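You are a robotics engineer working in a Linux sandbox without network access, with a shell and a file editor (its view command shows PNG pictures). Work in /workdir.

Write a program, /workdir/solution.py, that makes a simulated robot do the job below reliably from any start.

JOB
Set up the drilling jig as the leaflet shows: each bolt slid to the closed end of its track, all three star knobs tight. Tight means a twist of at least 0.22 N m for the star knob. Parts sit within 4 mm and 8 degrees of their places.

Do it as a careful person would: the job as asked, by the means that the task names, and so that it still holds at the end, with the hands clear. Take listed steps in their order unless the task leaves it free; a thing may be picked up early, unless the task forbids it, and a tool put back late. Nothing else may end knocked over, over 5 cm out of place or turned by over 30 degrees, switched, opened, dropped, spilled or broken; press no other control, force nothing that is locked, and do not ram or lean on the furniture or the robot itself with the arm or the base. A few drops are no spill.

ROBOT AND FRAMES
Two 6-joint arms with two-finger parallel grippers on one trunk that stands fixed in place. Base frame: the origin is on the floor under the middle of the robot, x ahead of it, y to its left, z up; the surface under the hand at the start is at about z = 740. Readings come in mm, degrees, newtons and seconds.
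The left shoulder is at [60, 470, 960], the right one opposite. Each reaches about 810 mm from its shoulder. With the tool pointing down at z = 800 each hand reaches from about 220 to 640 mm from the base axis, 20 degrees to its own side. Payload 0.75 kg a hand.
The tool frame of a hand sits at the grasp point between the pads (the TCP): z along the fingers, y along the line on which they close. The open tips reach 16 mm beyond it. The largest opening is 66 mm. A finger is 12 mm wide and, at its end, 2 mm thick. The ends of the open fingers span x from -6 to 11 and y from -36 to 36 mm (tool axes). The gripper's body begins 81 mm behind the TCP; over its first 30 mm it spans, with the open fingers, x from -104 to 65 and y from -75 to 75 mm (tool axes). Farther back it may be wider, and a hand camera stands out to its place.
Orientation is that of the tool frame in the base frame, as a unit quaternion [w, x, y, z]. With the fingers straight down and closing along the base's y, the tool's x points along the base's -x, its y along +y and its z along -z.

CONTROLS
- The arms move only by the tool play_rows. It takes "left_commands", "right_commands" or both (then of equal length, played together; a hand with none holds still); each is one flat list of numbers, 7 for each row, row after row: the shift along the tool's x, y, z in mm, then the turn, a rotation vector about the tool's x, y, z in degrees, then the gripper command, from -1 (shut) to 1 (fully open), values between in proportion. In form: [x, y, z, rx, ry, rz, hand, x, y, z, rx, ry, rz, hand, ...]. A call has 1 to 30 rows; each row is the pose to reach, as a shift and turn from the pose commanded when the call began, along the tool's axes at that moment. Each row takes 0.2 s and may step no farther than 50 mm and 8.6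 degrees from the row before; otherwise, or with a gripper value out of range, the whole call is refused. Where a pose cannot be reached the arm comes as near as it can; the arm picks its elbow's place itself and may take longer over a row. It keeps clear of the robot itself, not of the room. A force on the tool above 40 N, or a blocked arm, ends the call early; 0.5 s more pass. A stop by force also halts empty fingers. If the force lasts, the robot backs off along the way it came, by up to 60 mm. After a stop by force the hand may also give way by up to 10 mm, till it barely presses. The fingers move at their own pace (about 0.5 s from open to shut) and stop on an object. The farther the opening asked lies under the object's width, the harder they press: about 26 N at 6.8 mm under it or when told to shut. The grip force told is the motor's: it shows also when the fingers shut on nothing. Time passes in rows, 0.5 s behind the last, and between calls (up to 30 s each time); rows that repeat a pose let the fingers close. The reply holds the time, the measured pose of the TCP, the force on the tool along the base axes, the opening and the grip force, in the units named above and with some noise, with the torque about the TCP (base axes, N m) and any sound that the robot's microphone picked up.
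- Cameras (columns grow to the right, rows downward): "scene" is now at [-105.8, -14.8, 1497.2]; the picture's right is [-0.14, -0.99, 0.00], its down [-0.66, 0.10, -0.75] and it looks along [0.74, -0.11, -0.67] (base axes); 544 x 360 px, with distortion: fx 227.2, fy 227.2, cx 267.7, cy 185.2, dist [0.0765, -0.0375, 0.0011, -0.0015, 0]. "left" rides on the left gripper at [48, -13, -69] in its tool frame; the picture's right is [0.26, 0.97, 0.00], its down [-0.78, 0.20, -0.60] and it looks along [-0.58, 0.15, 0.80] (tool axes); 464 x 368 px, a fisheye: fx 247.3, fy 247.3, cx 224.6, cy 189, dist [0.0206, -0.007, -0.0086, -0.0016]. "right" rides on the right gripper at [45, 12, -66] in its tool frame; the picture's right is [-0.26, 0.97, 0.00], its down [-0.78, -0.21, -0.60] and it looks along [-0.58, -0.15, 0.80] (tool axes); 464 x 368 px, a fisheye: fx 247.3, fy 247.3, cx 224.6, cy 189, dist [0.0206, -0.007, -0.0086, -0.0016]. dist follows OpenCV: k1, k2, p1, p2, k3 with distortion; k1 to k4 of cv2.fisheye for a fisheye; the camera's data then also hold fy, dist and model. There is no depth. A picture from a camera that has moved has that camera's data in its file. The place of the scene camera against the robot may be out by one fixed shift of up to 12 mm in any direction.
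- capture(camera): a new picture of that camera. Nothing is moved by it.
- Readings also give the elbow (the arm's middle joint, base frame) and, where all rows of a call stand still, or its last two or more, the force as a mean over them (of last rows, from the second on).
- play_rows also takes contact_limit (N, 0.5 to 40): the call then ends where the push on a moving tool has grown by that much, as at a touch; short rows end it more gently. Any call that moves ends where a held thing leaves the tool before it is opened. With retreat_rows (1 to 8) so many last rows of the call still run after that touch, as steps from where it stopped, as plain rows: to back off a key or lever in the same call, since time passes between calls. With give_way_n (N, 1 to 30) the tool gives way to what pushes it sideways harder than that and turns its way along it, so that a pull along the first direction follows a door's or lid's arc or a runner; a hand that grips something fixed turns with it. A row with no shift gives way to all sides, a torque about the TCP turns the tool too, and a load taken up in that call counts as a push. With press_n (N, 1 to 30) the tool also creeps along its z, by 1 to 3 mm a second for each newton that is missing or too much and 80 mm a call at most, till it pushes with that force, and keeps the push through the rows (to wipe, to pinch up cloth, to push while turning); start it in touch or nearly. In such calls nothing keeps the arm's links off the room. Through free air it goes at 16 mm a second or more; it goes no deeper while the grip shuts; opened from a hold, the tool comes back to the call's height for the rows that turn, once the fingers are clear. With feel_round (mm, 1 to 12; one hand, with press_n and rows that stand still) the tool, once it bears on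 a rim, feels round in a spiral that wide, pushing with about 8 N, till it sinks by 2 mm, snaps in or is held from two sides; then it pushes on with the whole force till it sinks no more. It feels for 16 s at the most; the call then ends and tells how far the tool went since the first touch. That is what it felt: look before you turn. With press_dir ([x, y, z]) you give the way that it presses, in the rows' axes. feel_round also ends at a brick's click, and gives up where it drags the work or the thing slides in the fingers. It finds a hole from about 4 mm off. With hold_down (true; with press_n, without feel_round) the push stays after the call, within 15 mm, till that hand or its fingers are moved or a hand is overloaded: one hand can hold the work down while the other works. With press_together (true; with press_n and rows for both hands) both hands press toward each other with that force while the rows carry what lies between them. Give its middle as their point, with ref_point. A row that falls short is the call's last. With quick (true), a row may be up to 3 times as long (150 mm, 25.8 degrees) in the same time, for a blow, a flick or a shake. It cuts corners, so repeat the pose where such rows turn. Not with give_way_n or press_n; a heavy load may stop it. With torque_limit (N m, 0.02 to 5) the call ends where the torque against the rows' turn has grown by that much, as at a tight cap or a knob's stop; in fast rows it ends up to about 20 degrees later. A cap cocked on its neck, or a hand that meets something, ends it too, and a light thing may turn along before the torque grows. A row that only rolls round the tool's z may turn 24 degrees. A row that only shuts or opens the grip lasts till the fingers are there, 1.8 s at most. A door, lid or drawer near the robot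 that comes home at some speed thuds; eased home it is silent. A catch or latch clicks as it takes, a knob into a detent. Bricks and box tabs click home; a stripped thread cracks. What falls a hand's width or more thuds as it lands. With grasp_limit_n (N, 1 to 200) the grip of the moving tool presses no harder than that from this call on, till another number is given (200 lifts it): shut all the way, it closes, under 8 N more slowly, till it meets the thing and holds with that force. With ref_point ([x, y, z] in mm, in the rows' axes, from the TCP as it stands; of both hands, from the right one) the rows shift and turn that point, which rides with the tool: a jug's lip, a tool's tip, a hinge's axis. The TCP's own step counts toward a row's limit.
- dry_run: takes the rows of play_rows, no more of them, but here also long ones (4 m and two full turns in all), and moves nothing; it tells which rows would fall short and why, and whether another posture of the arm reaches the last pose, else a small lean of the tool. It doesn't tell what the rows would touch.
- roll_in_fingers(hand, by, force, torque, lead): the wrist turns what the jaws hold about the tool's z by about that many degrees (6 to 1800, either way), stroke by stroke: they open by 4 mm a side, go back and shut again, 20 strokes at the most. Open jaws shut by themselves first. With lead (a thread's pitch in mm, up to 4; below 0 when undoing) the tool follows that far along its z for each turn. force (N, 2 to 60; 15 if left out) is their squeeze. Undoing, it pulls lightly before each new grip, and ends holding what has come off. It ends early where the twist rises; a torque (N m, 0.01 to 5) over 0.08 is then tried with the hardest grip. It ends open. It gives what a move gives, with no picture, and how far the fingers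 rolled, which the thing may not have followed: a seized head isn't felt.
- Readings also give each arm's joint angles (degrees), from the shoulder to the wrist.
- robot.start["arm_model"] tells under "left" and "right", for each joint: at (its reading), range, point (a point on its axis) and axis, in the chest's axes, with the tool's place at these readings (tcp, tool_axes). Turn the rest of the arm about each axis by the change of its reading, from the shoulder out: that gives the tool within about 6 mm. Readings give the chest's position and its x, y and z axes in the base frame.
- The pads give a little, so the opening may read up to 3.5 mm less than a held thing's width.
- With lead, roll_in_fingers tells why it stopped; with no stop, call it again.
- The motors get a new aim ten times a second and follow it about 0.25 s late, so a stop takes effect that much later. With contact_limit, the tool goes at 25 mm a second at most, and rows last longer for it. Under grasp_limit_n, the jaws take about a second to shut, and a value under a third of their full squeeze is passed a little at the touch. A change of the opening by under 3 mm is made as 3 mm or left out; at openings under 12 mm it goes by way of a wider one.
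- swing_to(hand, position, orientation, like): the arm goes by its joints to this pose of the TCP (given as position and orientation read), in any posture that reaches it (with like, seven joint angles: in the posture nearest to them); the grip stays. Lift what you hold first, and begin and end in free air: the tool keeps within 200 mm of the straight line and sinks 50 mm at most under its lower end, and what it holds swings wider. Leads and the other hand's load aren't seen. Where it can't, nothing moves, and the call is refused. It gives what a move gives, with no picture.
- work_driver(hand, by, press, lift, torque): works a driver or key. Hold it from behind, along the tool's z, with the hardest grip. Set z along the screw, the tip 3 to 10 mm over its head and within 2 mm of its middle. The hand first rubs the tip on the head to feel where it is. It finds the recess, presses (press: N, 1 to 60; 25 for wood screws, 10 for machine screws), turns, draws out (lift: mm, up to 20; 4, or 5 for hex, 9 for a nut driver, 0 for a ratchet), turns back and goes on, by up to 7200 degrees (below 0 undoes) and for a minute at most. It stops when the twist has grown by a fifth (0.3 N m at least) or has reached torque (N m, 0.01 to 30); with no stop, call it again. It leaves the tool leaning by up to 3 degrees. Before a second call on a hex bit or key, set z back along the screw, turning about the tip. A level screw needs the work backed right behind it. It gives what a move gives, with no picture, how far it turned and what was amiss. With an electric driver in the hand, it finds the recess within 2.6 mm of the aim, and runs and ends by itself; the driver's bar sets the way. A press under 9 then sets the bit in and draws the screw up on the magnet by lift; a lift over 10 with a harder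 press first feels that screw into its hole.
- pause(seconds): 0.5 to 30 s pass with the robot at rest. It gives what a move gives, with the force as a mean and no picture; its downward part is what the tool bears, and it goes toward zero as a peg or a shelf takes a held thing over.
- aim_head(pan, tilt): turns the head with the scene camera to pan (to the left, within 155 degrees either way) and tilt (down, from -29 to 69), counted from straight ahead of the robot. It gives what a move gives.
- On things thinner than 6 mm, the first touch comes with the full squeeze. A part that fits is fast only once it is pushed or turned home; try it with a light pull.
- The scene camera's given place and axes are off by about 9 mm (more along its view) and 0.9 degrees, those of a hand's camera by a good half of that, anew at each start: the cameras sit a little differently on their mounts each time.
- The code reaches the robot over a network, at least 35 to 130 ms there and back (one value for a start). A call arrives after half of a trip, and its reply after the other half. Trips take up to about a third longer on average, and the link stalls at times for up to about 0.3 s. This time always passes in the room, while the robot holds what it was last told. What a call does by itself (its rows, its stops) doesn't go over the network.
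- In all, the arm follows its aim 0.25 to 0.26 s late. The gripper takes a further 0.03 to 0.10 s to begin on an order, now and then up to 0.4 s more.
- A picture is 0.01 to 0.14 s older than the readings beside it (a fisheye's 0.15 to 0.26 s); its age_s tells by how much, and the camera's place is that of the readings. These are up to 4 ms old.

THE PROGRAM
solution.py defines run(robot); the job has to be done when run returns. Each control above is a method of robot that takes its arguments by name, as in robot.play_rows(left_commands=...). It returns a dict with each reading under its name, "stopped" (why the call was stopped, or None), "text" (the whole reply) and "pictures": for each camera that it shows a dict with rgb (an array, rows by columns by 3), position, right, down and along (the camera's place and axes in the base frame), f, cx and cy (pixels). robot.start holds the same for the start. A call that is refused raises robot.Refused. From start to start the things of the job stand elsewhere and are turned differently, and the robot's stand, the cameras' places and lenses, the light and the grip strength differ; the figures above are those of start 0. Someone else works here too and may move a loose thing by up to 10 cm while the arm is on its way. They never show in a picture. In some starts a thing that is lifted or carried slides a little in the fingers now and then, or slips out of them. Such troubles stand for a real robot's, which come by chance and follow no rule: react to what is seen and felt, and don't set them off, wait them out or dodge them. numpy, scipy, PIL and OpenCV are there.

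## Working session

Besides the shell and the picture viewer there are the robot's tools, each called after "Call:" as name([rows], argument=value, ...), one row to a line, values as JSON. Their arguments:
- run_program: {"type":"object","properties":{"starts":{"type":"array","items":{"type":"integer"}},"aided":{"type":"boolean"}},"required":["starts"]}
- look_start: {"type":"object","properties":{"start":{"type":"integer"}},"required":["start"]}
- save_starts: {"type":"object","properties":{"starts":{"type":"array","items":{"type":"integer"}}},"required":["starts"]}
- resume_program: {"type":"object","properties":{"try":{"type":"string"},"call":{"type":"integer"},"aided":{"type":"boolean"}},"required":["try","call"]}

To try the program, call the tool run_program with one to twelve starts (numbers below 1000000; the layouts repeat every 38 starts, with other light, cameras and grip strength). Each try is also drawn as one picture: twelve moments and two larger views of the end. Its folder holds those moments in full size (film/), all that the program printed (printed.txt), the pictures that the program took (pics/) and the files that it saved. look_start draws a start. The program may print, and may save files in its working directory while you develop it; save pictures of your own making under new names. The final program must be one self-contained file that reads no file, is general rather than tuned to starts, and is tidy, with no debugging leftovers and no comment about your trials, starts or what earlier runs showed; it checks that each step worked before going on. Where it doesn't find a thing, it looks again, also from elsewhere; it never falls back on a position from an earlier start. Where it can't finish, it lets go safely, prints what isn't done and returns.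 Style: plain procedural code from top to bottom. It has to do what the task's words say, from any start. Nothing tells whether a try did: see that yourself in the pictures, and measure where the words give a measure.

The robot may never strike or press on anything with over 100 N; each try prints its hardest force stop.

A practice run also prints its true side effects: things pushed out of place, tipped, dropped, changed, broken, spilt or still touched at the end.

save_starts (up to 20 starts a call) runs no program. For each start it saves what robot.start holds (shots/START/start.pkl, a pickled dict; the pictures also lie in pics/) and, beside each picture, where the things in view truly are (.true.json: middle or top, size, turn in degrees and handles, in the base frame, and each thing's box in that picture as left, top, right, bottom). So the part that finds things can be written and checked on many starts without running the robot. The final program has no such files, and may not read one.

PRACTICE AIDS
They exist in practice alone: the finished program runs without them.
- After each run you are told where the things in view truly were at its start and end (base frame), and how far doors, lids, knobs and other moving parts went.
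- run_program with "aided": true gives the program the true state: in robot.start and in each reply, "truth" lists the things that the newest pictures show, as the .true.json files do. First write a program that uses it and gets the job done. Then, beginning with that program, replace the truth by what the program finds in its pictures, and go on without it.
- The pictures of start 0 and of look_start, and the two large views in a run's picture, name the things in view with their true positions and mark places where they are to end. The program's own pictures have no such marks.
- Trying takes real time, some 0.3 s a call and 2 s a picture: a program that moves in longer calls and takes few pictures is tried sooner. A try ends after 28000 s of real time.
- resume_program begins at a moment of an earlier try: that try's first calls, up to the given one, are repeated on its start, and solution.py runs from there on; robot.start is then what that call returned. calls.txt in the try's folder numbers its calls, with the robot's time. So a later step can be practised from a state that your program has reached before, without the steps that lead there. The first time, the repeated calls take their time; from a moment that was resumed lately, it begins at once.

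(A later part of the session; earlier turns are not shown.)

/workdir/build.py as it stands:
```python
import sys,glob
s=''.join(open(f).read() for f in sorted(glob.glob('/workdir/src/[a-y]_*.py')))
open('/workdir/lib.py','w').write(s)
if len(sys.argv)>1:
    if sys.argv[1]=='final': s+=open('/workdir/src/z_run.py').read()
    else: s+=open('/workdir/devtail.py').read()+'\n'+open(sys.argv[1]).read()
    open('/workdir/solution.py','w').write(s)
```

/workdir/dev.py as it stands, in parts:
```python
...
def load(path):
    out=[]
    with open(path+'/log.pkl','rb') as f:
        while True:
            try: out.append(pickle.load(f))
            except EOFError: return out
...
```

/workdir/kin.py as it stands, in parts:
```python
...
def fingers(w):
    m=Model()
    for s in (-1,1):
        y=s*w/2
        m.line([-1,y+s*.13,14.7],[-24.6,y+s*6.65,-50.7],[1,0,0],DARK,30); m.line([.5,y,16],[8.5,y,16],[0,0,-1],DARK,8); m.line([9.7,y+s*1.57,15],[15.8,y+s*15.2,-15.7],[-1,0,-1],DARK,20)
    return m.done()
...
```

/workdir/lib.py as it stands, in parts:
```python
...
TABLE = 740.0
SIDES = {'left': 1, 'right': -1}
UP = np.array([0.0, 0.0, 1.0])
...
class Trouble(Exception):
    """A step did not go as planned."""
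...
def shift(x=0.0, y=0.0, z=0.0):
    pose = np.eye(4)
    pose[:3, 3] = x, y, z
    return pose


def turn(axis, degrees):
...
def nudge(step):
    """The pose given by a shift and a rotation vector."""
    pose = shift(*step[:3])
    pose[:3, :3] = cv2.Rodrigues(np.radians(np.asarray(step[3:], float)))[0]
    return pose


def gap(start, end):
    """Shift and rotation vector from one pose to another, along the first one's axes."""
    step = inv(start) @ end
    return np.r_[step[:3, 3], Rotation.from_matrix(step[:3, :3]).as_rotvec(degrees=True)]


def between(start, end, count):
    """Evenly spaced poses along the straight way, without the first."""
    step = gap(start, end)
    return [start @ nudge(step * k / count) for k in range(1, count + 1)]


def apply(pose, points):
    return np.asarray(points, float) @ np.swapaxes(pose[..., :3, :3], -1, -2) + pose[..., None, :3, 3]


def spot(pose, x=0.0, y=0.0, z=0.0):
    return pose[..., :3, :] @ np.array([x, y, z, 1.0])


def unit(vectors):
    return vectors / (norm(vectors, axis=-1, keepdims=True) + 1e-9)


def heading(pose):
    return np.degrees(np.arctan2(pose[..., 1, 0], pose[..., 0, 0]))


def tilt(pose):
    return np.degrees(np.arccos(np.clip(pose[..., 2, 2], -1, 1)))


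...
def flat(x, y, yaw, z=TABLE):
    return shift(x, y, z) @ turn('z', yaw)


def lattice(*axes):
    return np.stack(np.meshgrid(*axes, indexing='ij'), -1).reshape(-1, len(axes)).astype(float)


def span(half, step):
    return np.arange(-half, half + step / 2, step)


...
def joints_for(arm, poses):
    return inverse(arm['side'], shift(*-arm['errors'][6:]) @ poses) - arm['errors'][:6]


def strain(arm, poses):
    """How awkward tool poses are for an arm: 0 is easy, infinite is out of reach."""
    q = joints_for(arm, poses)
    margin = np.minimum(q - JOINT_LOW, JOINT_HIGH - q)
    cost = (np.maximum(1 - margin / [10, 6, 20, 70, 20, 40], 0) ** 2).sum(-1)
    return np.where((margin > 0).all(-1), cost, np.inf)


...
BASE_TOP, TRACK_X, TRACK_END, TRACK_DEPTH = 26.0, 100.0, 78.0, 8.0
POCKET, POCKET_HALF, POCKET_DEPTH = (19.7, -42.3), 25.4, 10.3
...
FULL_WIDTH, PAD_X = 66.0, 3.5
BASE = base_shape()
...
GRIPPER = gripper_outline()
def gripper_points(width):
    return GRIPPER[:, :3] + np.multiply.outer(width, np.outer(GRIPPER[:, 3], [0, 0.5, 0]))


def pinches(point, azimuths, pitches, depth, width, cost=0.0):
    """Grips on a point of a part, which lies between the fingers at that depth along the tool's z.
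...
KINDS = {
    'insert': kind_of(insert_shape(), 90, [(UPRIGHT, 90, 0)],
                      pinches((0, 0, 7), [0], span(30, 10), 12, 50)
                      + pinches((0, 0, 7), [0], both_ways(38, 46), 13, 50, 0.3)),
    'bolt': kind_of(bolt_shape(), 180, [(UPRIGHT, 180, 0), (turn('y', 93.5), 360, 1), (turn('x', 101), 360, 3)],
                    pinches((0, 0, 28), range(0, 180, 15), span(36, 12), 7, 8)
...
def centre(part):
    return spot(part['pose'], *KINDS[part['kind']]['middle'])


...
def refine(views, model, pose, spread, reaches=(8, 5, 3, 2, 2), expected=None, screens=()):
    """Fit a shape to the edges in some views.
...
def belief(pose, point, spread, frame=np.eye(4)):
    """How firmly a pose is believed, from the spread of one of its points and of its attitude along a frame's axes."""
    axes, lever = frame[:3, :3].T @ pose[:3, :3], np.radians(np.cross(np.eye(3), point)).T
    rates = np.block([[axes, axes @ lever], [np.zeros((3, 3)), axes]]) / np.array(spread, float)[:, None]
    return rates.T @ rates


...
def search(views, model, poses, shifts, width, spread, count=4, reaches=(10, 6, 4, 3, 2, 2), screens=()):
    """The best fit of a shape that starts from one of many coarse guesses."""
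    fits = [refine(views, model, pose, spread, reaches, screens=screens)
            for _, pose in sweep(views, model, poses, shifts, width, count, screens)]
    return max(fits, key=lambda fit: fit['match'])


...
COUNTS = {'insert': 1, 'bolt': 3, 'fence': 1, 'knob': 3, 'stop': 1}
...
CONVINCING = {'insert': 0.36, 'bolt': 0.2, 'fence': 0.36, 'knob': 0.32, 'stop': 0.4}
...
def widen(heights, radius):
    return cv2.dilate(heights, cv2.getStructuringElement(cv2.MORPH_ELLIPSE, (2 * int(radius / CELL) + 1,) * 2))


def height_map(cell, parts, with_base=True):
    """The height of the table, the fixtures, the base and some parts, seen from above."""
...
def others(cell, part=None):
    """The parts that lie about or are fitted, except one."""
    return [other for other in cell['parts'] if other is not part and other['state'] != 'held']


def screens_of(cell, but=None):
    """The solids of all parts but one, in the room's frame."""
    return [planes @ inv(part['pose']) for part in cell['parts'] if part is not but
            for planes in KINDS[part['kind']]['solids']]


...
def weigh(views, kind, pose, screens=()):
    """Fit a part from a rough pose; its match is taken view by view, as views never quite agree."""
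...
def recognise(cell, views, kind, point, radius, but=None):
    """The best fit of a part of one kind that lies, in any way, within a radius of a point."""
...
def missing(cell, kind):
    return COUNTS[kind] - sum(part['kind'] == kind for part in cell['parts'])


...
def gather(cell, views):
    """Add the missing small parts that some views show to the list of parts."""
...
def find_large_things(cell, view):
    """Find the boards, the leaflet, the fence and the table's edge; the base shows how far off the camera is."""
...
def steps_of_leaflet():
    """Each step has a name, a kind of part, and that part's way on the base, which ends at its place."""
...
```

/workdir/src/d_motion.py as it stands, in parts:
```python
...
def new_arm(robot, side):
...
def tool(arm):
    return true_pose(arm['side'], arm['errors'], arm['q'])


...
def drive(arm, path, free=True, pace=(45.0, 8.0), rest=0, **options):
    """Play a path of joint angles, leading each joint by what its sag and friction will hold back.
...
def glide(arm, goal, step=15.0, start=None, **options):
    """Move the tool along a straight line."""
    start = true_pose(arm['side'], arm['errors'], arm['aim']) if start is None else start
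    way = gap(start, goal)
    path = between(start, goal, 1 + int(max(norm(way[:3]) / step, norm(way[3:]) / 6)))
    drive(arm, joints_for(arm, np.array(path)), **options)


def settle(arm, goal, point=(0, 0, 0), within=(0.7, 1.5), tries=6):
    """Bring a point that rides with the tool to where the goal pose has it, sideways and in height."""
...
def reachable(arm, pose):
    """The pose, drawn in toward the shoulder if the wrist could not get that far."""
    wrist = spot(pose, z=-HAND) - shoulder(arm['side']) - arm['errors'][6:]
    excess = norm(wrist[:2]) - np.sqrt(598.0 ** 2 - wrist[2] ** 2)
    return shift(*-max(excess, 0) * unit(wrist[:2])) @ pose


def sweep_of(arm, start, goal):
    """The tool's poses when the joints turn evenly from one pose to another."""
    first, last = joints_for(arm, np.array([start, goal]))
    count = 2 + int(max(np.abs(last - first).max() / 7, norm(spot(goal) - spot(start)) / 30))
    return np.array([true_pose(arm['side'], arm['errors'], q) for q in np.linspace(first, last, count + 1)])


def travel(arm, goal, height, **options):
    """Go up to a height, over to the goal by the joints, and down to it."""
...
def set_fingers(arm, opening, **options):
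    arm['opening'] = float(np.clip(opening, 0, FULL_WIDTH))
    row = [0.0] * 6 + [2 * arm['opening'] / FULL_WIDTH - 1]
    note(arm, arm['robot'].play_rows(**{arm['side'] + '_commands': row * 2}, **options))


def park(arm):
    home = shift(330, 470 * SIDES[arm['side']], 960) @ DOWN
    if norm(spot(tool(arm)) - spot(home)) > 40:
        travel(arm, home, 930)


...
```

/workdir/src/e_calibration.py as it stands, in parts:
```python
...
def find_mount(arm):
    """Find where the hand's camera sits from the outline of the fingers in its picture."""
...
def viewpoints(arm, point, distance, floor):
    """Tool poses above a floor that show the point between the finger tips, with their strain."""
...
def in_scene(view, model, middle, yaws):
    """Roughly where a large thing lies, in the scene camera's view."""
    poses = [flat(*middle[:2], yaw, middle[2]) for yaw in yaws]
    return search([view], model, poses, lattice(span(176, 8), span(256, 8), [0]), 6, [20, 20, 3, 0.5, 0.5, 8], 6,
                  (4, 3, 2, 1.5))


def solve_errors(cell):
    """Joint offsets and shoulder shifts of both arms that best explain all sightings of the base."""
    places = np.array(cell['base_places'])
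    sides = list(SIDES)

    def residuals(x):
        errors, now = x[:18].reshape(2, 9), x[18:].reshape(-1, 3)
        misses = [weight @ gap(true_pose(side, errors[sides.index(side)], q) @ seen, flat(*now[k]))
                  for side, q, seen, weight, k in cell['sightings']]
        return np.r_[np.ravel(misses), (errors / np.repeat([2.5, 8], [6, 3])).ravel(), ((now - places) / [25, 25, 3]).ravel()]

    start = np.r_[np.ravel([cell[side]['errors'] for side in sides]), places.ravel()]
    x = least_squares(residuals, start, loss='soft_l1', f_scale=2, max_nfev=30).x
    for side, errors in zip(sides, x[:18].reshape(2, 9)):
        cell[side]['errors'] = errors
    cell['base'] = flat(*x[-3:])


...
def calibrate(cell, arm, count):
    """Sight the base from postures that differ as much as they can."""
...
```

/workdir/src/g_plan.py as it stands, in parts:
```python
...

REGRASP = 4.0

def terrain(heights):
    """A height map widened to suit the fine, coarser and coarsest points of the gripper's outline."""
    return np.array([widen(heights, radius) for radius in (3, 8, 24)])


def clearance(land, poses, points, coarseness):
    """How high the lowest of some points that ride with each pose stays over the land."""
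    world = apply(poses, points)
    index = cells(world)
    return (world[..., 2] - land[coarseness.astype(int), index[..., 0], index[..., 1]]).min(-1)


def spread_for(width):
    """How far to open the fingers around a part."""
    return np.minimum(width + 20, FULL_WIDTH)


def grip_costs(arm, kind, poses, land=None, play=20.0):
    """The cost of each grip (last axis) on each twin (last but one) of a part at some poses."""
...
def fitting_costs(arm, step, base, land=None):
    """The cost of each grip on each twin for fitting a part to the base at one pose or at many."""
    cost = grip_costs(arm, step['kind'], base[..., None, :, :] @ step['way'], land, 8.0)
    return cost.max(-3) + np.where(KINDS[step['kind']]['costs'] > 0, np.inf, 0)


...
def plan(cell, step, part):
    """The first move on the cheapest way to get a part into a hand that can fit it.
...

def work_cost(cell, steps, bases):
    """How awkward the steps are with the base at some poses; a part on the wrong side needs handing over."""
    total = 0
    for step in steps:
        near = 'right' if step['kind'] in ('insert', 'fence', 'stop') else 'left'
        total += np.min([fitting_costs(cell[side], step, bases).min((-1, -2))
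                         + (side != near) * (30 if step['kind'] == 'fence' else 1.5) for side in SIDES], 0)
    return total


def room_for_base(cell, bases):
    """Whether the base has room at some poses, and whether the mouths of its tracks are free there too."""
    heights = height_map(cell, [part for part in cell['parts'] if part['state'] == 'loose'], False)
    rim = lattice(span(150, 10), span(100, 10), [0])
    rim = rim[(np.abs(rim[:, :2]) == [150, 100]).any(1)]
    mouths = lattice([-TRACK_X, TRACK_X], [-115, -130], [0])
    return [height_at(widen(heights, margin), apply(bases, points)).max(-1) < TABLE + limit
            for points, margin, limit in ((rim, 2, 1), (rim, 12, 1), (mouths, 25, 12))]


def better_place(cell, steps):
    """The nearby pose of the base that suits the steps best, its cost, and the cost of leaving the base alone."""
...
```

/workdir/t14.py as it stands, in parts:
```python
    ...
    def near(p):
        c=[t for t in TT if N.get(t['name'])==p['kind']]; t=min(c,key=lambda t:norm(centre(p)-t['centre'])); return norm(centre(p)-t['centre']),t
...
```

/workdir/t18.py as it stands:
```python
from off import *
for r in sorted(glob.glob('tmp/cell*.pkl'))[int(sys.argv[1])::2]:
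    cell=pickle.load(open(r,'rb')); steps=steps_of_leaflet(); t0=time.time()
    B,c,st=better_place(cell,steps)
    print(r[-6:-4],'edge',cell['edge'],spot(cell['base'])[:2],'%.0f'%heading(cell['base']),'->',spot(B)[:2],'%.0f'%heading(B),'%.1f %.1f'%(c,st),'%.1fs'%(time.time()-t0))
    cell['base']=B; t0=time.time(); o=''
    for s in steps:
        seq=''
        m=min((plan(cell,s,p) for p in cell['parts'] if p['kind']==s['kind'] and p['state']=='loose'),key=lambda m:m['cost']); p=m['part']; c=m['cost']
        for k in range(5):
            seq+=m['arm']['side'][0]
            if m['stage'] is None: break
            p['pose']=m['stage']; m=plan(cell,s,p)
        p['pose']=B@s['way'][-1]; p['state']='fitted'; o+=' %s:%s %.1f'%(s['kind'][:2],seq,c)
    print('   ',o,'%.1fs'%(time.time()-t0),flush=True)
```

```bash
cd /workdir && python - <<'E'
s=open('src/g_plan.py').read()
a=s.index('def work_cost'); b=s.index('def room_for_base')
s=s[:a]+'''def work_cost(cell, steps, bases):
    """How awkward the steps are with the base at some poses, counting parts that need handing over."""
    total, fence = 0, next(part for part in cell['parts'] if part['kind'] == 'fence')
    for step in steps:
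        costs = []
        for side in SIDES:
            cost = fitting_costs(cell[side], step, bases).min(-2)
            if step['kind'] == 'fence':
                cost += grip_costs(cell[side], 'fence', fence['pose'])[0]
            elif (side == 'left') != (step['kind'] in ('bolt', 'knob')):
                cost += 1.5
            costs.append(cost.min(-1))
        total += np.minimum(np.minimum(*costs), HOPELESS)
    return total


'''+s[b:]
s=s.replace("REGRASP = 4.0","REGRASP, HOPELESS = 4.0, 40.0")
open('src/g_plan.py','w').write(s)
E
cat > src/h_handling.py <<'E'
# ---------------------------------------------------------------- going, looking, taking and setting down

def make_room(cell, arm):
    for side in SIDES:
        if cell[side] is not arm:
            park(cell[side])


def go(cell, arm, goal, **options):
    """Travel to a pose, high enough for the gripper and its load to clear everything on the way."""
    make_room(cell, arm)
    points = gripper_points(max(arm['width'], arm['opening']))
    if arm['load']:
        points = np.r_[points, apply(inv(arm['grip']), KINDS[arm['load']['kind']]['at'][::4])]
    land = widen(height_map(cell, others(cell)), 24)[None]
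    way = sweep_of(arm, tool(arm), goal)
    needed = way[:, 2, 3] - clearance(land, way, points, np.zeros(len(points)))
    travel(arm, goal, min(needed.max() + 18, TABLE + 230), **options)


def look_at(cell, point, distance, arm=None, unlike=None):
    """Take a view of a point with a free hand, from a direction unlike a given one; return the arm and the view."""
    land, choices = terrain(height_map(cell, others(cell))), []
    for arm in [arm] if arm else [cell[side] for side in SIDES]:
        poses, cost = viewpoints(arm, point, distance, TABLE + 40)
        q, sight = joints_for(arm, poses), unit(spot(poses @ arm['mount']) - point)
        cost += np.abs(q[:, [3, 5]]).sum(1) / 120 + np.abs(q - arm['q']).max(1) / 200 + 3 * np.abs(sight[:, 2] - 0.9)
        cost += np.maximum(25 - clearance(land, poses, gripper_points(FULL_WIDTH), GRIPPER[:, 4]), 0)
        if unlike is not None:
            cost -= 4 * np.minimum(norm(sight - unit(unlike - point), axis=1), 0.6)
        choices += [(cost.min(), arm, poses[cost.argmin()])] if len(poses) else []
    if not choices or min(choice[0] for choice in choices) > 15:
        if distance > 300:
            raise Trouble('a place on the table cannot be looked at')
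        return look_at(cell, point, distance + 45, None, unlike)
    _, arm, pose = min(choices, key=lambda choice: choice[0])
    go(cell, arm, pose, rest=2)
    set_fingers(arm, FULL_WIDTH)
    return arm, snap(arm)


def take_stock(cell, near=None):
    """Look over the table, beginning near a point if one is given, until every part is accounted for."""
    zones = [lattice([380, 500, 620], [240 * s, 410 * s], [TABLE + 10])[[0, 2, 4, 5, 3, 1]] for s in (1, -1)]
    zones += [lattice([350, 470, 590], [-80, 80], [TABLE + 10])[[1, 3, 5, 4, 2, 0]]]
    if near is not None:
        zones.sort(key=lambda zone: norm(zone.mean(0) - near))
        zones.insert(0, lattice(near[0] + span(50, 100), near[1] + span(50, 100), [TABLE + 10])[[0, 1, 3, 2]])
    for zone in zones:
        if any(missing(cell, kind) for kind in COUNTS):
            gather(cell, [look_at(cell, point, 235)[1] for point in zone])


def move_base(cell, pose):
    """Note a new pose of the base, and so of all that is fitted to it or stands on it."""
    base = flat(*pose[:2, 3], heading(pose))
    for part in others(cell):
        x, y, z = spot(inv(cell['base']), *centre(part))
        if part['state'] == 'fitted' or (abs(x) < 150 and abs(y) < 100 and z > BASE_TOP):
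            part['pose'] = base @ inv(cell['base']) @ part['pose']
    cell['base'] = base


def see_base(cell, view):
    """The pose of the base as one close view has it."""
    screens, spread = screens_of(cell), [6, 6, 2.5, 0.8, 0.8, 3]
    fit = refine([view], BASE, cell['base'], spread, (16, 12, 8, 5, 3, 2, 2), screens=screens)
    for reach, step, angle in ((12, 2, 3), (48, 4, 24), (120, 6, 42)):
        if fit['match'] < 0.62:
            poses = [cell['base'] @ turn('z', yaw) for yaw in span(angle, step / 2)]
            wider = search([view], BASE, poses, lattice(span(reach, step), span(reach, step), [0]), step, spread,
                           6, (16, 12, 8, 5, 3, 2, 2), screens)
            fit = wider if wider['match'] > fit['match'] + 0.04 else fit
    if fit['match'] < 0.45:
        raise Trouble('the base is not where it was')
    move_base(cell, fit['pose'])
    return fit['pose']


def nearest_twin(kind, pose, like):
    twins = pose @ KINDS[kind]['twins']
    return twins[(twins[:, :3, :3] * like[:3, :3]).sum((1, 2)).argmax()]


def see_loose(cell, view, part):
    """Find a loose part again in a close view; where it lies square, hold the fit to that."""
    model = KINDS[part['kind']]
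    seen = [weigh([view], part['kind'], part['pose']), recognise(cell, [view], part['kind'], centre(part), 12, part)]
    seen[0]['match'] += 0.03
    seen = max(seen, key=lambda fit: fit['match'])
    if seen['match'] < CONVINCING[part['kind']]:
        return False
    pose = nearest_twin(part['kind'], seen['pose'], part['pose'])
    ups = np.array([(way @ twin)[2, :3] for way, *_ in model['rests'] for twin in model['twins']]) @ pose[:3, :3].T
    up = ups[ups[:, 2].argmax()]
    if up[2] > np.cos(np.radians(5)):
        middle = spot(pose, *model['middle'])
        level = shift(*middle) @ nudge([0, 0, 0, *np.degrees(np.cross(up, UP))]) @ shift(*-middle) @ pose
        prior = belief(level, model['middle'], [4, 4, 2, 0.8, 0.8, 8])
        pose = refine([view], model, pose, prior, (4, 3, 2, 2), level)['pose']
    part.update(pose=pose, match=seen['match'])
    return True


def lose(cell, part):
    """Strike a part off the list, so that it is searched for."""
    cell['parts'] = [other for other in cell['parts'] if other is not part]
    cell['last seen'] = centre(part)


def take(cell, move):
    """Look at a part and grip it as planned; False if it lies so differently that the plan is void."""
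    arm, part = move['arm'], move['part']
    model = KINDS[part['kind']]
    grip, width = model['twins'][move['twin']] @ model['grips'][move['grip']], model['widths'][move['grip']]
    planned = part['pose'] @ grip
    arm['opening'] = spread_for(width)
    go(cell, arm, reachable(arm, planned @ shift(z=-48)), rest=2)
    if not see_loose(cell, snap(arm), part):
        lose(cell, part)
        raise Trouble(f"a {part['kind']} is not where it was")
    goal = part['pose'] @ grip
    change = gap(planned, goal)
    if norm(change[:3]) > 15 or norm(change[3:]) > 10:
        return False
    goal = reachable(arm, goal)
    glide(arm, goal @ shift(z=-22), rest=1)
    settle(arm, goal @ shift(z=-22), within=(1.5, 3), tries=3)
    glide(arm, goal, step=6, rest=1, free=False)
    set_fingers(arm, 0)
    if not width - 6 < arm['width'] < width + 5:
        let_go(arm, spread_for(width))
        return False
    x, _, z, _, pitch, _ = gap(part['pose'] @ grip, tool(arm))
    arm.update(load=part, grip=grip @ nudge([x, 0, z, 0, pitch, 0]), span=width)
    part['state'] = 'held'
    glide(arm, reachable(arm, shift(z=25) @ tool(arm)), step=8, rest=1)
    return True


def see_load(arm, view):
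    """Check how the held part sits between the fingers."""
    part = arm['load']
    model, pose = KINDS[part['kind']], view['tool'] @ inv(arm['grip'])
    pad = spot(arm['grip'], PAD_X, 0, 10)
    prior = belief(pose, pad, [2, 0.6, 2, 1.2, 3, 5 if part['kind'] in ('bolt', 'knob') else 1.2], view['tool'])
    fit = refine([view], model, pose, prior, (10, 7, 5, 3, 2, 2))
    if fit['match'] < 0.5:
        poses = [view['tool'] @ shift(PAD_X, 0, 10) @ turn('y', angle) @ shift(-PAD_X, 0, -10) @ inv(arm['grip'])
                 for angle in span(24, 4)]
        shifts = lattice(span(9, 1.5), [0], span(9, 1.5)) @ view['tool'][:3, :3].T
        slid = search([view], model, poses, shifts, 1.2, prior, 5, (7, 5, 3, 2, 2))
        fit = slid if slid['match'] > fit['match'] + 0.06 else fit
    if arm['width'] < arm['span'] - 6.5 or fit['match'] < 0.15:
        raise Trouble(f"the {part['kind']} has left the fingers")
    part['pose'], arm['grip'] = fit['pose'], inv(fit['pose']) @ view['tool']


def let_go(arm, opening, state='loose'):
    """Open the fingers and draw them straight up."""
    if arm['load']:
        arm['load'].update(pose=tool(arm) @ inv(arm['grip']), state=state)
        arm['load'] = None
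    set_fingers(arm, opening)
    glide(arm, reachable(arm, shift(z=40) @ tool(arm)), step=8, rest=1)


def set_down(cell, arm, stage):
    """Lay the held part at a twin of a pose."""
    part = arm['load']
    twins = stage @ KINDS[part['kind']]['twins']
    tools = twins @ arm['grip']
    stage = twins[(np.minimum(strain(arm, tools), 99) + ((180 - tilt(tools)) / 15) ** 2).argmin()]
    go(cell, arm, reachable(arm, shift(z=22) @ stage @ arm['grip']), rest=2)
    see_load(arm, snap(arm))
    glide(arm, reachable(arm, shift(z=-7) @ stage @ arm['grip']), step=5, rest=2, free=False)
    let_go(arm, spread_for(arm['span']))
    part['pose'] = shift(*(centre(part) - spot(stage, *KINDS[part['kind']]['middle']))[:2]) @ stage


def fetch(cell, step):
    """Get a part for a step into a hand that can fit it, setting it down and taking it anew as needed."""
    for _ in range(12):
        parts = [part for part in cell['parts'] if part['kind'] == step['kind'] and part['state'] == 'loose']
        move = min((plan(cell, step, part) for part in parts), key=lambda move: move['cost'], default={'cost': np.inf})
        if not np.isfinite(move['cost']):
            raise Trouble(f"no {step['kind']} can be brought to its place")
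        if take(cell, move):
            if move['stage'] is None:
                return move['arm']
            set_down(cell, move['arm'], move['stage'])
    raise Trouble(f"the {step['kind']} could not be taken")


E
cat > src/i_base.py <<'E'
# ---------------------------------------------------------------- drawing the base within reach

def handles(cell):
    """Where the base can be pinched: beside a track with a finger in its slot, or in front of the empty pocket."""
    found = [grip for s in (-1, 1) for y in span(60, 20) - 15
             for grip in pinches((s * 129, y, BASE_TOP - 4), (90, 270), span(40, 10), 13, 55.5, 0.6)]
    if not any(part['state'] == 'fitted' for part in cell['parts']):
        found += pinches((POCKET[0], -84, BASE_TOP - 4), (0, 180), span(30, 10), 12, 52)
    return tuple(map(np.array, zip(*found)))


def drag_base(cell, target):
    """Slide the base toward a pose, by the handle at which it has least tendency to swing."""
    grips, openings, extra = handles(cell)
    way = np.array([cell['base']] + between(cell['base'], target, 2))
    x, y, *_, spin = gap(cell['base'], target)
    levers, gyration = spot(grips)[:, :2], 95.0
    swing = gyration ** 2 * np.radians(spin) - (levers[:, 0] * y - levers[:, 1] * x)
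    tools, land = way[:, None] @ grips, terrain(height_map(cell, others(cell), False))
    extra = extra + (swing / 5000) ** 2 + ((180 - tilt(tools[0])) / 35) ** 2
    extra += np.maximum(4 - clearance(land, tools, gripper_points(openings), GRIPPER[:, 4]).min(0), 0)
    costs = np.array([strain(cell[side], tools).max(0) + extra for side in SIDES])
    a, k = np.unravel_index(costs.argmin(), costs.shape)
    if costs[a, k] > HOPELESS:
        if np.hypot(x, y) + abs(spin) < 20:
            raise Trouble('the base cannot be drawn nearer')
        return drag_base(cell, way[1])
    arm = cell[list(SIDES)[a]]
    arm['opening'] = openings[k]
    go(cell, arm, reachable(arm, tools[0, k] @ shift(z=-45)), rest=2)
    base = see_base(cell, snap(arm))
    if norm(gap(way[0], base)) > 15:
        return
    goal = base @ grips[k]
    glide(arm, shift(z=13) @ goal, rest=1)
    settle(arm, shift(z=13) @ goal, (0, 0, 14), (1.0, 2.5))
    glide(arm, shift(z=-2) @ goal, step=4, rest=2, free=False)
    set_fingers(arm, 0)
    if arm['width'] > openings[k] - 25:
        count = 2 + int((np.hypot(x, y) + 3 * abs(spin)) / 7)
        drive(arm, joints_for(arm, shift(z=-2) @ np.array(between(base, target, count)) @ grips[k]), False, rest=2)
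        move_base(cell, tool(arm) @ inv(grips[k]))
    let_go(arm, openings[k])
    see_base(cell, look_at(cell, spot(cell['base'], z=BASE_TOP), 200, arm)[1])


def arrange_base(cell, steps):
    """Slide the base until the steps that remain are comfortably within reach."""
    for attempt in range(6):
        target, moving, staying = better_place(cell, steps)
        if staying < moving + 1 + attempt:
            break
        drag_base(cell, target)


E
cat > src/y_begin.py <<'E'
# ---------------------------------------------------------------- the job

def begin(robot):
    """Learn how the cameras and arms are off, and where everything lies."""
    cell = {'robot': robot, 'sightings': [], 'base places': [], 'parts': [], 'fixtures': {}, 'false leads': []}
    for side in SIDES:
        cell[side] = new_arm(robot, side)
        park(cell[side])
        find_mount(cell[side])
    robot.aim_head(pan=0, tilt=52)
    scene = look_over(cell)
    cell['base'] = in_scene(scene, BASE, (490, 40, TABLE), range(0, 360, 6))['pose']
    cell['base places'].append([*cell['base'][:2, 3], heading(cell['base'])])
    for side in SIDES:
        calibrate(cell, cell[side], 4)
        park(cell[side])
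    find_large_things(cell, scene)
    take_stock(cell)
    return cell


E
sed -i "s/cell\['base_places'\]/cell['base places']/g" src/e_calibration.py
python - <<'E'
s=open('/workdir/src/d_motion.py').read()
s=s.replace('''    arm['opening'] = float(np.clip(opening, 0, FULL_WIDTH))
    row =''','''    if opening == arm['opening'] and abs(arm['width'] - opening) < 2:
        return
    arm['opening'] = float(opening)
    row =''')
s=s.replace("row * 2}","row}")
open('/workdir/src/d_motion.py','w').write(s)
s=open('/workdir/src/h_handling.py').read()
s=s.replace("    go(cell, arm, pose, rest=2)\n    set_fingers(arm, FULL_WIDTH)\n","    arm['opening'] = FULL_WIDTH\n    go(cell, arm, pose, rest=2)\n")
open('/workdir/src/h_handling.py','w').write(s)
E
cat > devtail.py <<'E'


# ================= development hooks
import pickle, os, sys, time, json, traceback
np.set_printoptions(precision=1, suppress=True, linewidth=200)
DEV = {'n': 0, 'views': None, 'truth': {}, 'log': None, 't0': time.process_time(), 'clock': 0, 'cell': None}
def say(*a):
    with open('notes.txt', 'a') as f: print('[%d %.0fs]' % (DEV['n'], DEV['clock']), *[round(float(x), 2) if isinstance(x, (float, np.floating)) else x for x in a], file=f)
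class Logged:
    def __init__(s, robot):
        s.r = robot; s.start = robot.start; s.Refused = robot.Refused
        DEV['log'] = open('log.pkl', 'wb'); DEV['views'] = open('views.pkl', 'wb'); DEV['last'] = robot.start
        DEV['truth'] = robot.start.get('truth')
    def __getattr__(s, name):
        def call(**k):
            DEV['n'] += 1
            r = getattr(s.r, name)(**k)
            if r.get('truth') is not None and name == 'capture': DEV['truth'] = r['truth']
            DEV['clock'] = r.get('clock', DEV['clock'])
            pickle.dump((DEV['n'], name, k, {a: b for a, b in r.items() if a != 'pictures'}), DEV['log']); DEV['log'].flush()
            if r.get('stopped') or name not in ('play_rows', 'capture') or len(k) > 1: say('  <%s>' % name, r.get('stopped'), r['text'].split('clock')[0][:400].replace('\n', ' '))
            return r
        return call
def keep_view(view, **more):
    v = {k: x for k, x in view.items() if k not in ('slopes', 'tone', 'free')}
    view['n'] = DEV['n']; v.update(more, n=DEV['n'], truth=DEV['truth'], tag=DEV.get('tag'))
    pickle.dump(v, DEV['views']); DEV['views'].flush()
    return view
_snap, _look_over = snap, look_over
def snap(arm): return keep_view(_snap(arm), side=arm['side'], mount=arm['mount'], width=arm['width'], errors=arm['errors'])
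def look_over(cell): return keep_view(_look_over(cell), side='scene')
def strip(cell):
    robot = cell.pop('robot'); keep = {s: (cell[s].pop('robot'), cell[s].pop('reply')) for s in SIDES}
    data = pickle.dumps((DEV['n'], cell))
    cell['robot'] = robot
    for s in SIDES: cell[s]['robot'], cell[s]['reply'] = keep[s]
    return data
def checkpoint(cell, name):
    open('ck_%s.pkl' % name, 'wb').write(strip(cell)); say('checkpoint', name, 'cpu %.0f' % (time.process_time() - DEV['t0']))
def restore(robot, path):
    DEV['n'], cell = pickle.load(open('/workdir/runs/' + path, 'rb')); cell['robot'] = robot
    for side in SIDES: cell[side]['robot'] = robot
    return cell
def overlay(view, kind, pose):
    with open('fits.pkl', 'ab') as f: pickle.dump((view['n'], kind, pose), f)
def spy(name, after=None, before=None):
    inner = globals()[name]
    def outer(*a, **k):
        memo = before(*a, **k) if before else None
        r = inner(*a, **k)
        if after: after(r, memo, *a, **k)
        return r
    globals()[name] = outer
def true_of(name, near):
    c = [t for t in DEV['truth'] or [] if t['name'] == name]
    return min(c, key=lambda t: norm(np.array(t['centre']) - near)) if c else None
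NAMES = {'bolt': 'track bolt', 'knob': 'star knob', 'stop': 'fence stop', 'insert': 'backing insert', 'fence': 'jig fence'}
def _refine_spy(r, m, *a, **k): DEV['fit'] = r
spy('refine', _refine_spy)
def _b(r, m, cell, view): say(' base', gap(m, r), 'm', DEV['fit']['match']); overlay(view, 'base', r)
spy('see_base', _b, lambda cell, view: cell['base'])
def _l(r, m, cell, view, part): say(' loose', part['kind'], r, centre(part), 'moved', gap(m, part['pose']), 'm', part['match'], 'tilt', tilt(part['pose'])); overlay(view, part['kind'], part['pose'])
spy('see_loose', _l, lambda cell, view, part: part['pose'])
def _h(r, m, arm, view): say(' load', arm['load']['kind'], 'w', arm['width'], 'moved', gap(m, arm['grip']), 'm', DEV['fit']['match']); overlay(view, arm['load']['kind'], arm['load']['pose'])
spy('see_load', _h, lambda arm, view: arm['grip'])
def _t0(cell, move):
    t = move['part']['pose'] @ KINDS[move['part']['kind']]['twins'][move['twin']] @ KINDS[move['part']['kind']]['grips'][move['grip']]
    say('take', move['part']['kind'], move['arm']['side'], 'cost', move['cost'], 'grip', move['grip'], 'lean', 180 - tilt(t), 'to', None if move['stage'] is None else (spot(move['stage']), round(float(tilt(move['stage'])))))
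spy('take', lambda r, m, cell, move: say(' took', r, 'w', move['arm']['width']), _t0)
spy('drag_base', lambda r, m, cell, t: say(' dragged to', spot(cell['base']), heading(cell['base'])), lambda cell, t: say('drag', spot(cell['base']), heading(cell['base']), '->', spot(t), heading(t)))
spy('better_place', lambda r, m, *a: say('place cost', r[1], 'staying', r[2]))
spy('gather', lambda r, m, cell, views: say('parts', ' '.join('%s %.2f' % (p['kind'][:2], p['match']) for p in cell['parts'])))
E
cat > x2.py <<'E'
def run(robot):
    robot=Logged(robot)
    try:
        cell=begin(robot); checkpoint(cell,'stock')
        steps=cell['steps']=steps_of_leaflet()
        arrange_base(cell,steps); checkpoint(cell,'base')
        arm=fetch(cell,steps[0]); checkpoint(cell,'insert')
        tools=cell['base']@steps[0]['way'][-1]@KINDS['insert']['twins']@arm['grip']
        k=np.argmin(strain(arm,tools)+100*np.abs((inv(cell['base'])@tools)[:,1,1]))
        seat=steps[0]['way'][-1]@KINDS['insert']['twins'][k]
        go(cell,arm,shift(z=30)@tools[k],rest=2)
        v=snap(arm); see_load(arm,v); base=see_base(cell,v)
        for k in range(4):
            goal=base@seat@arm['grip']; point=spot(inv(arm['grip']))
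            glide(arm,shift(z=14)@goal); settle(arm,shift(z=14)@goal,point,(.6,1.5))
            say('above',gap(base@seat,tool(arm)@inv(arm['grip'])))
            glide(arm,shift(z=-3)@goal,step=3,rest=2,free=False)
            e=gap(base@seat,tool(arm)@inv(arm['grip'])); say('down',e)
            if e[2]<4: break
            for r in (1.5,3):
                drive(arm,joints_for(arm,np.array([shift(r*np.cos(a),r*np.sin(a),-3)@goal for a in np.arange(9)*.8]+[shift(z=-3)@goal])),False)
                e=gap(base@seat,tool(arm)@inv(arm['grip'])); say('wiggled',r,e)
                if e[2]<4: break
            if e[2]<4: break
        part=arm['load']; let_go(arm,58,'fitted'); v=snap(arm); base=see_base(cell,v)
        f=weigh([v],'insert',base@seat); say('insert at',gap(base@seat,f['pose']),f['match']); overlay(v,'insert',f['pose'])
        say(true_of('backing insert',spot(base)),true_of('jig base',spot(base)))
        checkpoint(cell,'1')
    except Exception: say(traceback.format_exc())
E
python build.py x2.py && python t18.py 0 | grep -c inf
```

```text
0
```

Call:
run_program(starts=[38,41,50,52,58,60,61,69], aided=true)

```text
start 38: the program ran to its end; ended at 164 s after 84 calls; force stops 0; side effects: none; picture: runs/017_start38/film.png
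truly, at the start (base frame, mm): jig base middle [531.0, -34.0, 753.0], turned 87.0 degrees; backing insert middle [409.0, -420.0, 754.0], turned -8.0 degrees; jig fence middle [483.0, -289.0, 765.0], turned -178.0 degrees; fence stop middle [511.0, -519.0, 751.0], turned -95.0 degrees; track bolt middle [440.0, 172.0, 769.0], turned -90.0 degrees; track bolt middle [515.0, 172.0, 769.0], turned -90.0 degrees; track bolt middle [590.0, 172.0, 769.0], turned -90.0 degrees; star knob middle [426.0, 297.0, 757.0], turned -13.0 degrees; star knob middle [515.0, 247.0, 767.0], turned 90.0 degrees; star knob middle [579.0, 290.0, 758.0], turned -119.0 degrees; fence board middle [503.0, -375.0, 761.0], turned -92.0 degrees; knob board middle [515.0, 210.0, 744.0], turned -90.0 degrees; leaflet middle [800.0, -150.0, 873.0], turned -96.0 degrees
truly, at the end (base frame, mm): jig base middle [484.0, -47.0, 753.0], turned 83.0 degrees; backing insert middle [529.0, -32.0, 760.0], turned 173.0 degrees; jig fence middle [483.0, -289.0, 765.0], turned -178.0 degrees; track bolt middle [440.0, 172.0, 769.0], turned -90.0 degrees; track bolt middle [515.0, 172.0, 769.0], turned -90.0 degrees; track bolt middle [590.0, 172.0, 769.0], turned -90.0 degrees; star knob middle [426.0, 297.0, 757.0], turned -13.0 degrees; star knob middle [515.0, 247.0, 767.0], turned 90.0 degrees; star knob middle [579.0, 290.0, 758.0], turned -119.0 degrees; knob board middle [515.0, 210.0, 744.0], turned -90.0 degrees; leaflet middle [800.0, -150.0, 873.0], turned -96.0 degrees; fence board middle [503.0, -375.0, 761.0], turned -92.0 degrees

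start 41: the program ran to its end; ended at 201 s after 98 calls; force stops 0; side effects: none; picture: runs/017_start41/film.png
truly, at the start (base frame, mm): jig base middle [418.0, 74.0, 753.0], turned 84.0 degrees; backing insert middle [452.0, -295.0, 754.0], turned -114.0 degrees; jig fence middle [450.0, -169.0, 765.0], turned -180.0 degrees; fence stop middle [365.0, -377.0, 751.0], turned 97.0 degrees; track bolt middle [362.0, 458.0, 745.0], turned -90.0 degrees; track bolt middle [465.0, 323.0, 769.0], turned -90.0 degrees; track bolt middle [515.0, 322.0, 769.0], turned -113.0 degrees; star knob middle [406.0, 389.0, 767.0], turned 8.0 degrees; star knob middle [465.0, 398.0, 767.0], turned 90.0 degrees; star knob middle [540.0, 398.0, 767.0], turned 90.0 degrees; fence board middle [450.0, -220.0, 761.0], turned -90.0 degrees; knob board middle [465.0, 360.0, 744.0], turned -90.0 degrees
truly, at the end (base frame, mm): jig base middle [372.0, 81.0, 753.0], turned 85.0 degrees; backing insert middle [416.0, 97.0, 760.0], turned -95.0 degrees; jig fence middle [450.0, -169.0, 765.0], turned -180.0 degrees; fence stop middle [365.0, -377.0, 751.0], turned 97.0 degrees; track bolt middle [362.0, 458.0, 745.0], turned -90.0 degrees; track bolt middle [465.0, 323.0, 769.0], turned -90.0 degrees; track bolt middle [515.0, 322.0, 769.0], turned -113.0 degrees; star knob middle [406.0, 389.0, 767.0], turned 8.0 degrees; star knob middle [465.0, 398.0, 767.0], turned 90.0 degrees; star knob middle [540.0, 398.0, 767.0], turned 90.0 degrees; knob board middle [465.0, 360.0, 744.0], turned -90.0 degrees; fence board middle [450.0, -220.0, 761.0], turned -90.0 degrees; leaflet middle [786.0, 169.0, 873.0], turned -76.0 degrees

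start 50: the program ran to its end; ended at 193 s after 84 calls; force stops 0; side effects: none; picture: runs/017_start50/film.png
truly, at the start (base frame, mm): jig base middle [476.0, -71.0, 753.0], turned -27.0 degrees; backing insert middle [490.0, -435.0, 754.0], turned -136.0 degrees; jig fence middle [492.0, -321.0, 765.0], turned 178.0 degrees; fence stop middle [612.0, -440.0, 760.0], turned 49.0 degrees; track bolt middle [369.0, 223.0, 745.0], turned -179.0 degrees; track bolt middle [501.0, 166.0, 769.0], turned -25.0 degrees; track bolt middle [620.0, 292.0, 760.0], turned -149.0 degrees; star knob middle [448.0, 354.0, 758.0], turned 172.0 degrees; star knob middle [515.0, 224.0, 767.0], turned -158.0 degrees; star knob middle [590.0, 248.0, 767.0], turned 90.0 degrees; fence board middle [491.0, -371.0, 761.0], turned -92.0 degrees; knob board middle [515.0, 210.0, 744.0], turned -90.0 degrees
truly, at the end (base frame, mm): jig base middle [382.0, 32.0, 752.0], turned -8.0 degrees; backing insert middle [439.0, -421.0, 754.0], turned -137.0 degrees; jig fence middle [492.0, -321.0, 765.0], turned 178.0 degrees; fence stop middle [612.0, -440.0, 760.0], turned 49.0 degrees; track bolt middle [369.0, 223.0, 745.0], turned -179.0 degrees; track bolt middle [501.0, 166.0, 769.0], turned -25.0 degrees; track bolt middle [620.0, 292.0, 760.0], turned -149.0 degrees; star knob middle [448.0, 354.0, 758.0], turned 172.0 degrees; star knob middle [515.0, 224.0, 767.0], turned -158.0 degrees; star knob middle [590.0, 248.0, 767.0], turned 90.0 degrees; fence board middle [491.0, -371.0, 761.0], turned -92.0 degrees; knob board middle [515.0, 210.0, 744.0], turned -90.0 degrees

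start 52: the program ran to its end; ended at 231 s after 106 calls; force stops 0; side effects: none; picture: runs/017_start52/film.png
truly, at the start (base frame, mm): jig base middle [465.0, 12.0, 753.0], turned 89.0 degrees; backing insert middle [488.0, -479.0, 745.0], turned 150.0 degrees; jig fence middle [522.0, -281.0, 765.0], turned -173.0 degrees; fence stop middle [511.0, -383.0, 760.0], turned -110.0 degrees; track bolt middle [373.0, 225.0, 745.0], turned 173.0 degrees; track bolt middle [515.0, 223.0, 769.0], turned -90.0 degrees; track bolt middle [590.0, 223.0, 769.0], turned -90.0 degrees; star knob middle [392.0, 344.0, 758.0], turned -19.0 degrees; star knob middle [515.0, 298.0, 767.0], turned 90.0 degrees; star knob middle [598.0, 295.0, 767.0], turned -94.0 degrees; knob board middle [515.0, 260.0, 744.0], turned -90.0 degrees
truly, at the end (base frame, mm): jig base middle [401.0, 7.0, 753.0], turned 76.0 degrees; backing insert middle [447.0, 16.0, 760.0], turned 76.0 degrees; jig fence middle [522.0, -281.0, 765.0], turned -173.0 degrees; track bolt middle [373.0, 225.0, 745.0], turned 173.0 degrees; track bolt middle [515.0, 223.0, 769.0], turned -90.0 degrees; track bolt middle [590.0, 223.0, 769.0], turned -90.0 degrees; star knob middle [392.0, 344.0, 758.0], turned -19.0 degrees; star knob middle [515.0, 298.0, 767.0], turned 90.0 degrees; star knob middle [598.0, 295.0, 767.0], turned -94.0 degrees; knob board middle [515.0, 260.0, 744.0], turned -90.0 degrees; fence board middle [500.0, -320.0, 761.0], turned -90.0 degrees; leaflet middle [836.0, 55.0, 873.0], turned -82.0 degrees

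start 58: the program ran to its end; ended at 176 s after 85 calls; force stops 0; side effects: none; picture: runs/017_start58/film.png
truly, at the start (base frame, mm): jig base middle [528.0, 46.0, 753.0], turned 5.0 degrees; backing insert middle [451.0, -363.0, 745.0], turned -73.0 degrees; jig fence middle [500.0, -169.0, 765.0], turned -180.0 degrees; fence stop middle [561.0, -366.0, 751.0], turned -133.0 degrees; track bolt middle [391.0, 366.0, 760.0], turned -131.0 degrees; track bolt middle [502.0, 333.0, 769.0], turned 54.0 degrees; track bolt middle [590.0, 322.0, 769.0], turned -90.0 degrees; star knob middle [430.0, 499.0, 758.0], turned 75.0 degrees; star knob middle [454.0, 298.0, 767.0], turned -7.0 degrees; star knob middle [642.0, 500.0, 758.0], turned 91.0 degrees; knob board middle [515.0, 360.0, 744.0], turned -90.0 degrees; fence board middle [500.0, -220.0, 761.0], turned -90.0 degrees
truly, at the end (base frame, mm): jig base middle [386.0, 31.0, 752.0], turned 5.0 degrees; backing insert middle [409.0, -9.0, 760.0], turned 95.0 degrees; jig fence middle [500.0, -169.0, 765.0], turned -180.0 degrees; fence stop middle [561.0, -366.0, 751.0], turned -133.0 degrees; track bolt middle [391.0, 366.0, 760.0], turned -131.0 degrees; track bolt middle [502.0, 333.0, 769.0], turned 54.0 degrees; track bolt middle [590.0, 322.0, 769.0], turned -90.0 degrees; star knob middle [430.0, 499.0, 758.0], turned 75.0 degrees; star knob middle [454.0, 298.0, 767.0], turned -7.0 degrees; star knob middle [642.0, 500.0, 758.0], turned 91.0 degrees; fence board middle [500.0, -220.0, 761.0], turned -90.0 degrees; knob board middle [515.0, 360.0, 744.0], turned -90.0 degrees; leaflet middle [823.0, 118.0, 873.0], turned -96.0 degrees

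start 60: the program ran to its end; ended at 203 s after 98 calls; force stops 0; side effects: none; picture: runs/017_start60/film.png
truly, at the start (base frame, mm): jig base middle [456.0, 63.0, 753.0], turned -167.0 degrees; backing insert middle [351.0, -260.0, 754.0], turned -129.0 degrees; jig fence middle [450.0, -169.0, 765.0], turned 180.0 degrees; fence stop middle [364.0, -360.0, 751.0], turned 10.0 degrees; track bolt middle [390.0, 322.0, 769.0], turned -90.0 degrees; track bolt middle [443.0, 313.0, 769.0], turned -69.0 degrees; track bolt middle [540.0, 322.0, 769.0], turned -90.0 degrees; star knob middle [363.0, 407.0, 767.0], turned -77.0 degrees; star knob middle [465.0, 398.0, 767.0], turned 90.0 degrees; star knob middle [526.0, 494.0, 758.0], turned -74.0 degrees; knob board middle [465.0, 360.0, 744.0], turned -90.0 degrees; fence board middle [450.0, -220.0, 761.0], turned -90.0 degrees
truly, at the end (base frame, mm): jig base middle [362.0, 106.0, 753.0], turned -165.0 degrees; backing insert middle [331.0, 141.0, 760.0], turned -164.0 degrees; jig fence middle [450.0, -169.0, 765.0], turned 180.0 degrees; track bolt middle [390.0, 322.0, 769.0], turned -90.0 degrees; track bolt middle [443.0, 313.0, 769.0], turned -69.0 degrees; track bolt middle [540.0, 322.0, 769.0], turned -90.0 degrees; star knob middle [363.0, 407.0, 767.0], turned -77.0 degrees; star knob middle [465.0, 398.0, 767.0], turned 90.0 degrees; star knob middle [526.0, 494.0, 758.0], turned -74.0 degrees; knob board middle [465.0, 360.0, 744.0], turned -90.0 degrees; fence board middle [450.0, -220.0, 761.0], turned -90.0 degrees; leaflet middle [783.0, 97.0, 873.0], turned -93.0 degrees

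start 61: the program ran to its end; ended at 201 s after 104 calls; force stops 0; side effects: none; picture: runs/017_start61/film.png
truly, at the start (base frame, mm): jig base middle [522.0, -35.0, 753.0], turned -175.0 degrees; backing insert middle [422.0, -405.0, 754.0], turned 51.0 degrees; jig fence middle [550.0, -269.0, 765.0], turned 180.0 degrees; fence stop middle [508.0, -450.0, 758.0], turned 29.0 degrees; track bolt middle [490.0, 223.0, 769.0], turned -90.0 degrees; track bolt middle [565.0, 223.0, 769.0], turned -90.0 degrees; track bolt middle [640.0, 223.0, 769.0], turned -90.0 degrees; star knob middle [488.0, 278.0, 767.0], turned 57.0 degrees; star knob middle [565.0, 298.0, 767.0], turned 90.0 degrees; star knob middle [640.0, 298.0, 767.0], turned 90.0 degrees; knob board middle [565.0, 260.0, 744.0], turned -90.0 degrees
truly, at the end (base frame, mm): jig base middle [422.0, 18.0, 752.0], turned 157.0 degrees; backing insert middle [419.0, 65.0, 759.0], turned -112.0 degrees; jig fence middle [550.0, -268.0, 765.0], turned 179.0 degrees; track bolt middle [490.0, 223.0, 769.0], turned -90.0 degrees; track bolt middle [565.0, 223.0, 769.0], turned -90.0 degrees; track bolt middle [640.0, 223.0, 769.0], turned -90.0 degrees; star knob middle [488.0, 278.0, 767.0], turned 57.0 degrees; star knob middle [565.0, 298.0, 767.0], turned 90.0 degrees; star knob middle [640.0, 298.0, 767.0], turned 90.0 degrees; knob board middle [565.0, 260.0, 744.0], turned -90.0 degrees; fence board middle [549.0, -318.0, 761.0], turned -91.0 degrees; leaflet middle [872.0, 109.0, 873.0], turned -106.0 degrees

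start 69: the program ran to its end; ended at 169 s after 87 calls; force stops 0; side effects: none; picture: runs/017_start69/film.png
truly, at the start (base frame, mm): jig base middle [487.0, 42.0, 753.0], turned -92.0 degrees; backing insert middle [369.0, -310.0, 754.0], turned 68.0 degrees; jig fence middle [522.0, -219.0, 765.0], turned 171.0 degrees; fence stop middle [574.0, -416.0, 763.0], turned -2.0 degrees; track bolt middle [371.0, 280.0, 748.0], turned 99.0 degrees; track bolt middle [478.0, 287.0, 769.0], turned -171.0 degrees; track bolt middle [565.0, 261.0, 769.0], turned 87.0 degrees; star knob middle [355.0, 235.0, 758.0], turned -176.0 degrees; star knob middle [466.0, 363.0, 767.0], turned -91.0 degrees; star knob middle [590.0, 346.0, 767.0], turned 95.0 degrees; knob board middle [518.0, 302.0, 744.0], turned -85.0 degrees; fence board middle [515.0, -269.0, 761.0], turned -99.0 degrees
truly, at the end (base frame, mm): jig base middle [414.0, 48.0, 753.0], turned -91.0 degrees; backing insert middle [372.0, 29.0, 760.0], turned -91.0 degrees; jig fence middle [522.0, -219.0, 765.0], turned 171.0 degrees; fence stop middle [574.0, -416.0, 763.0], turned -2.0 degrees; track bolt middle [371.0, 280.0, 748.0], turned 99.0 degrees; track bolt middle [478.0, 287.0, 769.0], turned -171.0 degrees; track bolt middle [565.0, 261.0, 769.0], turned 87.0 degrees; star knob middle [355.0, 235.0, 758.0], turned -176.0 degrees; star knob middle [466.0, 363.0, 767.0], turned -91.0 degrees; star knob middle [590.0, 346.0, 767.0], turned 95.0 degrees; knob board middle [518.0, 302.0, 744.0], turned -85.0 degrees; fence board middle [515.0, -269.0, 761.0], turned -99.0 degrees
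```

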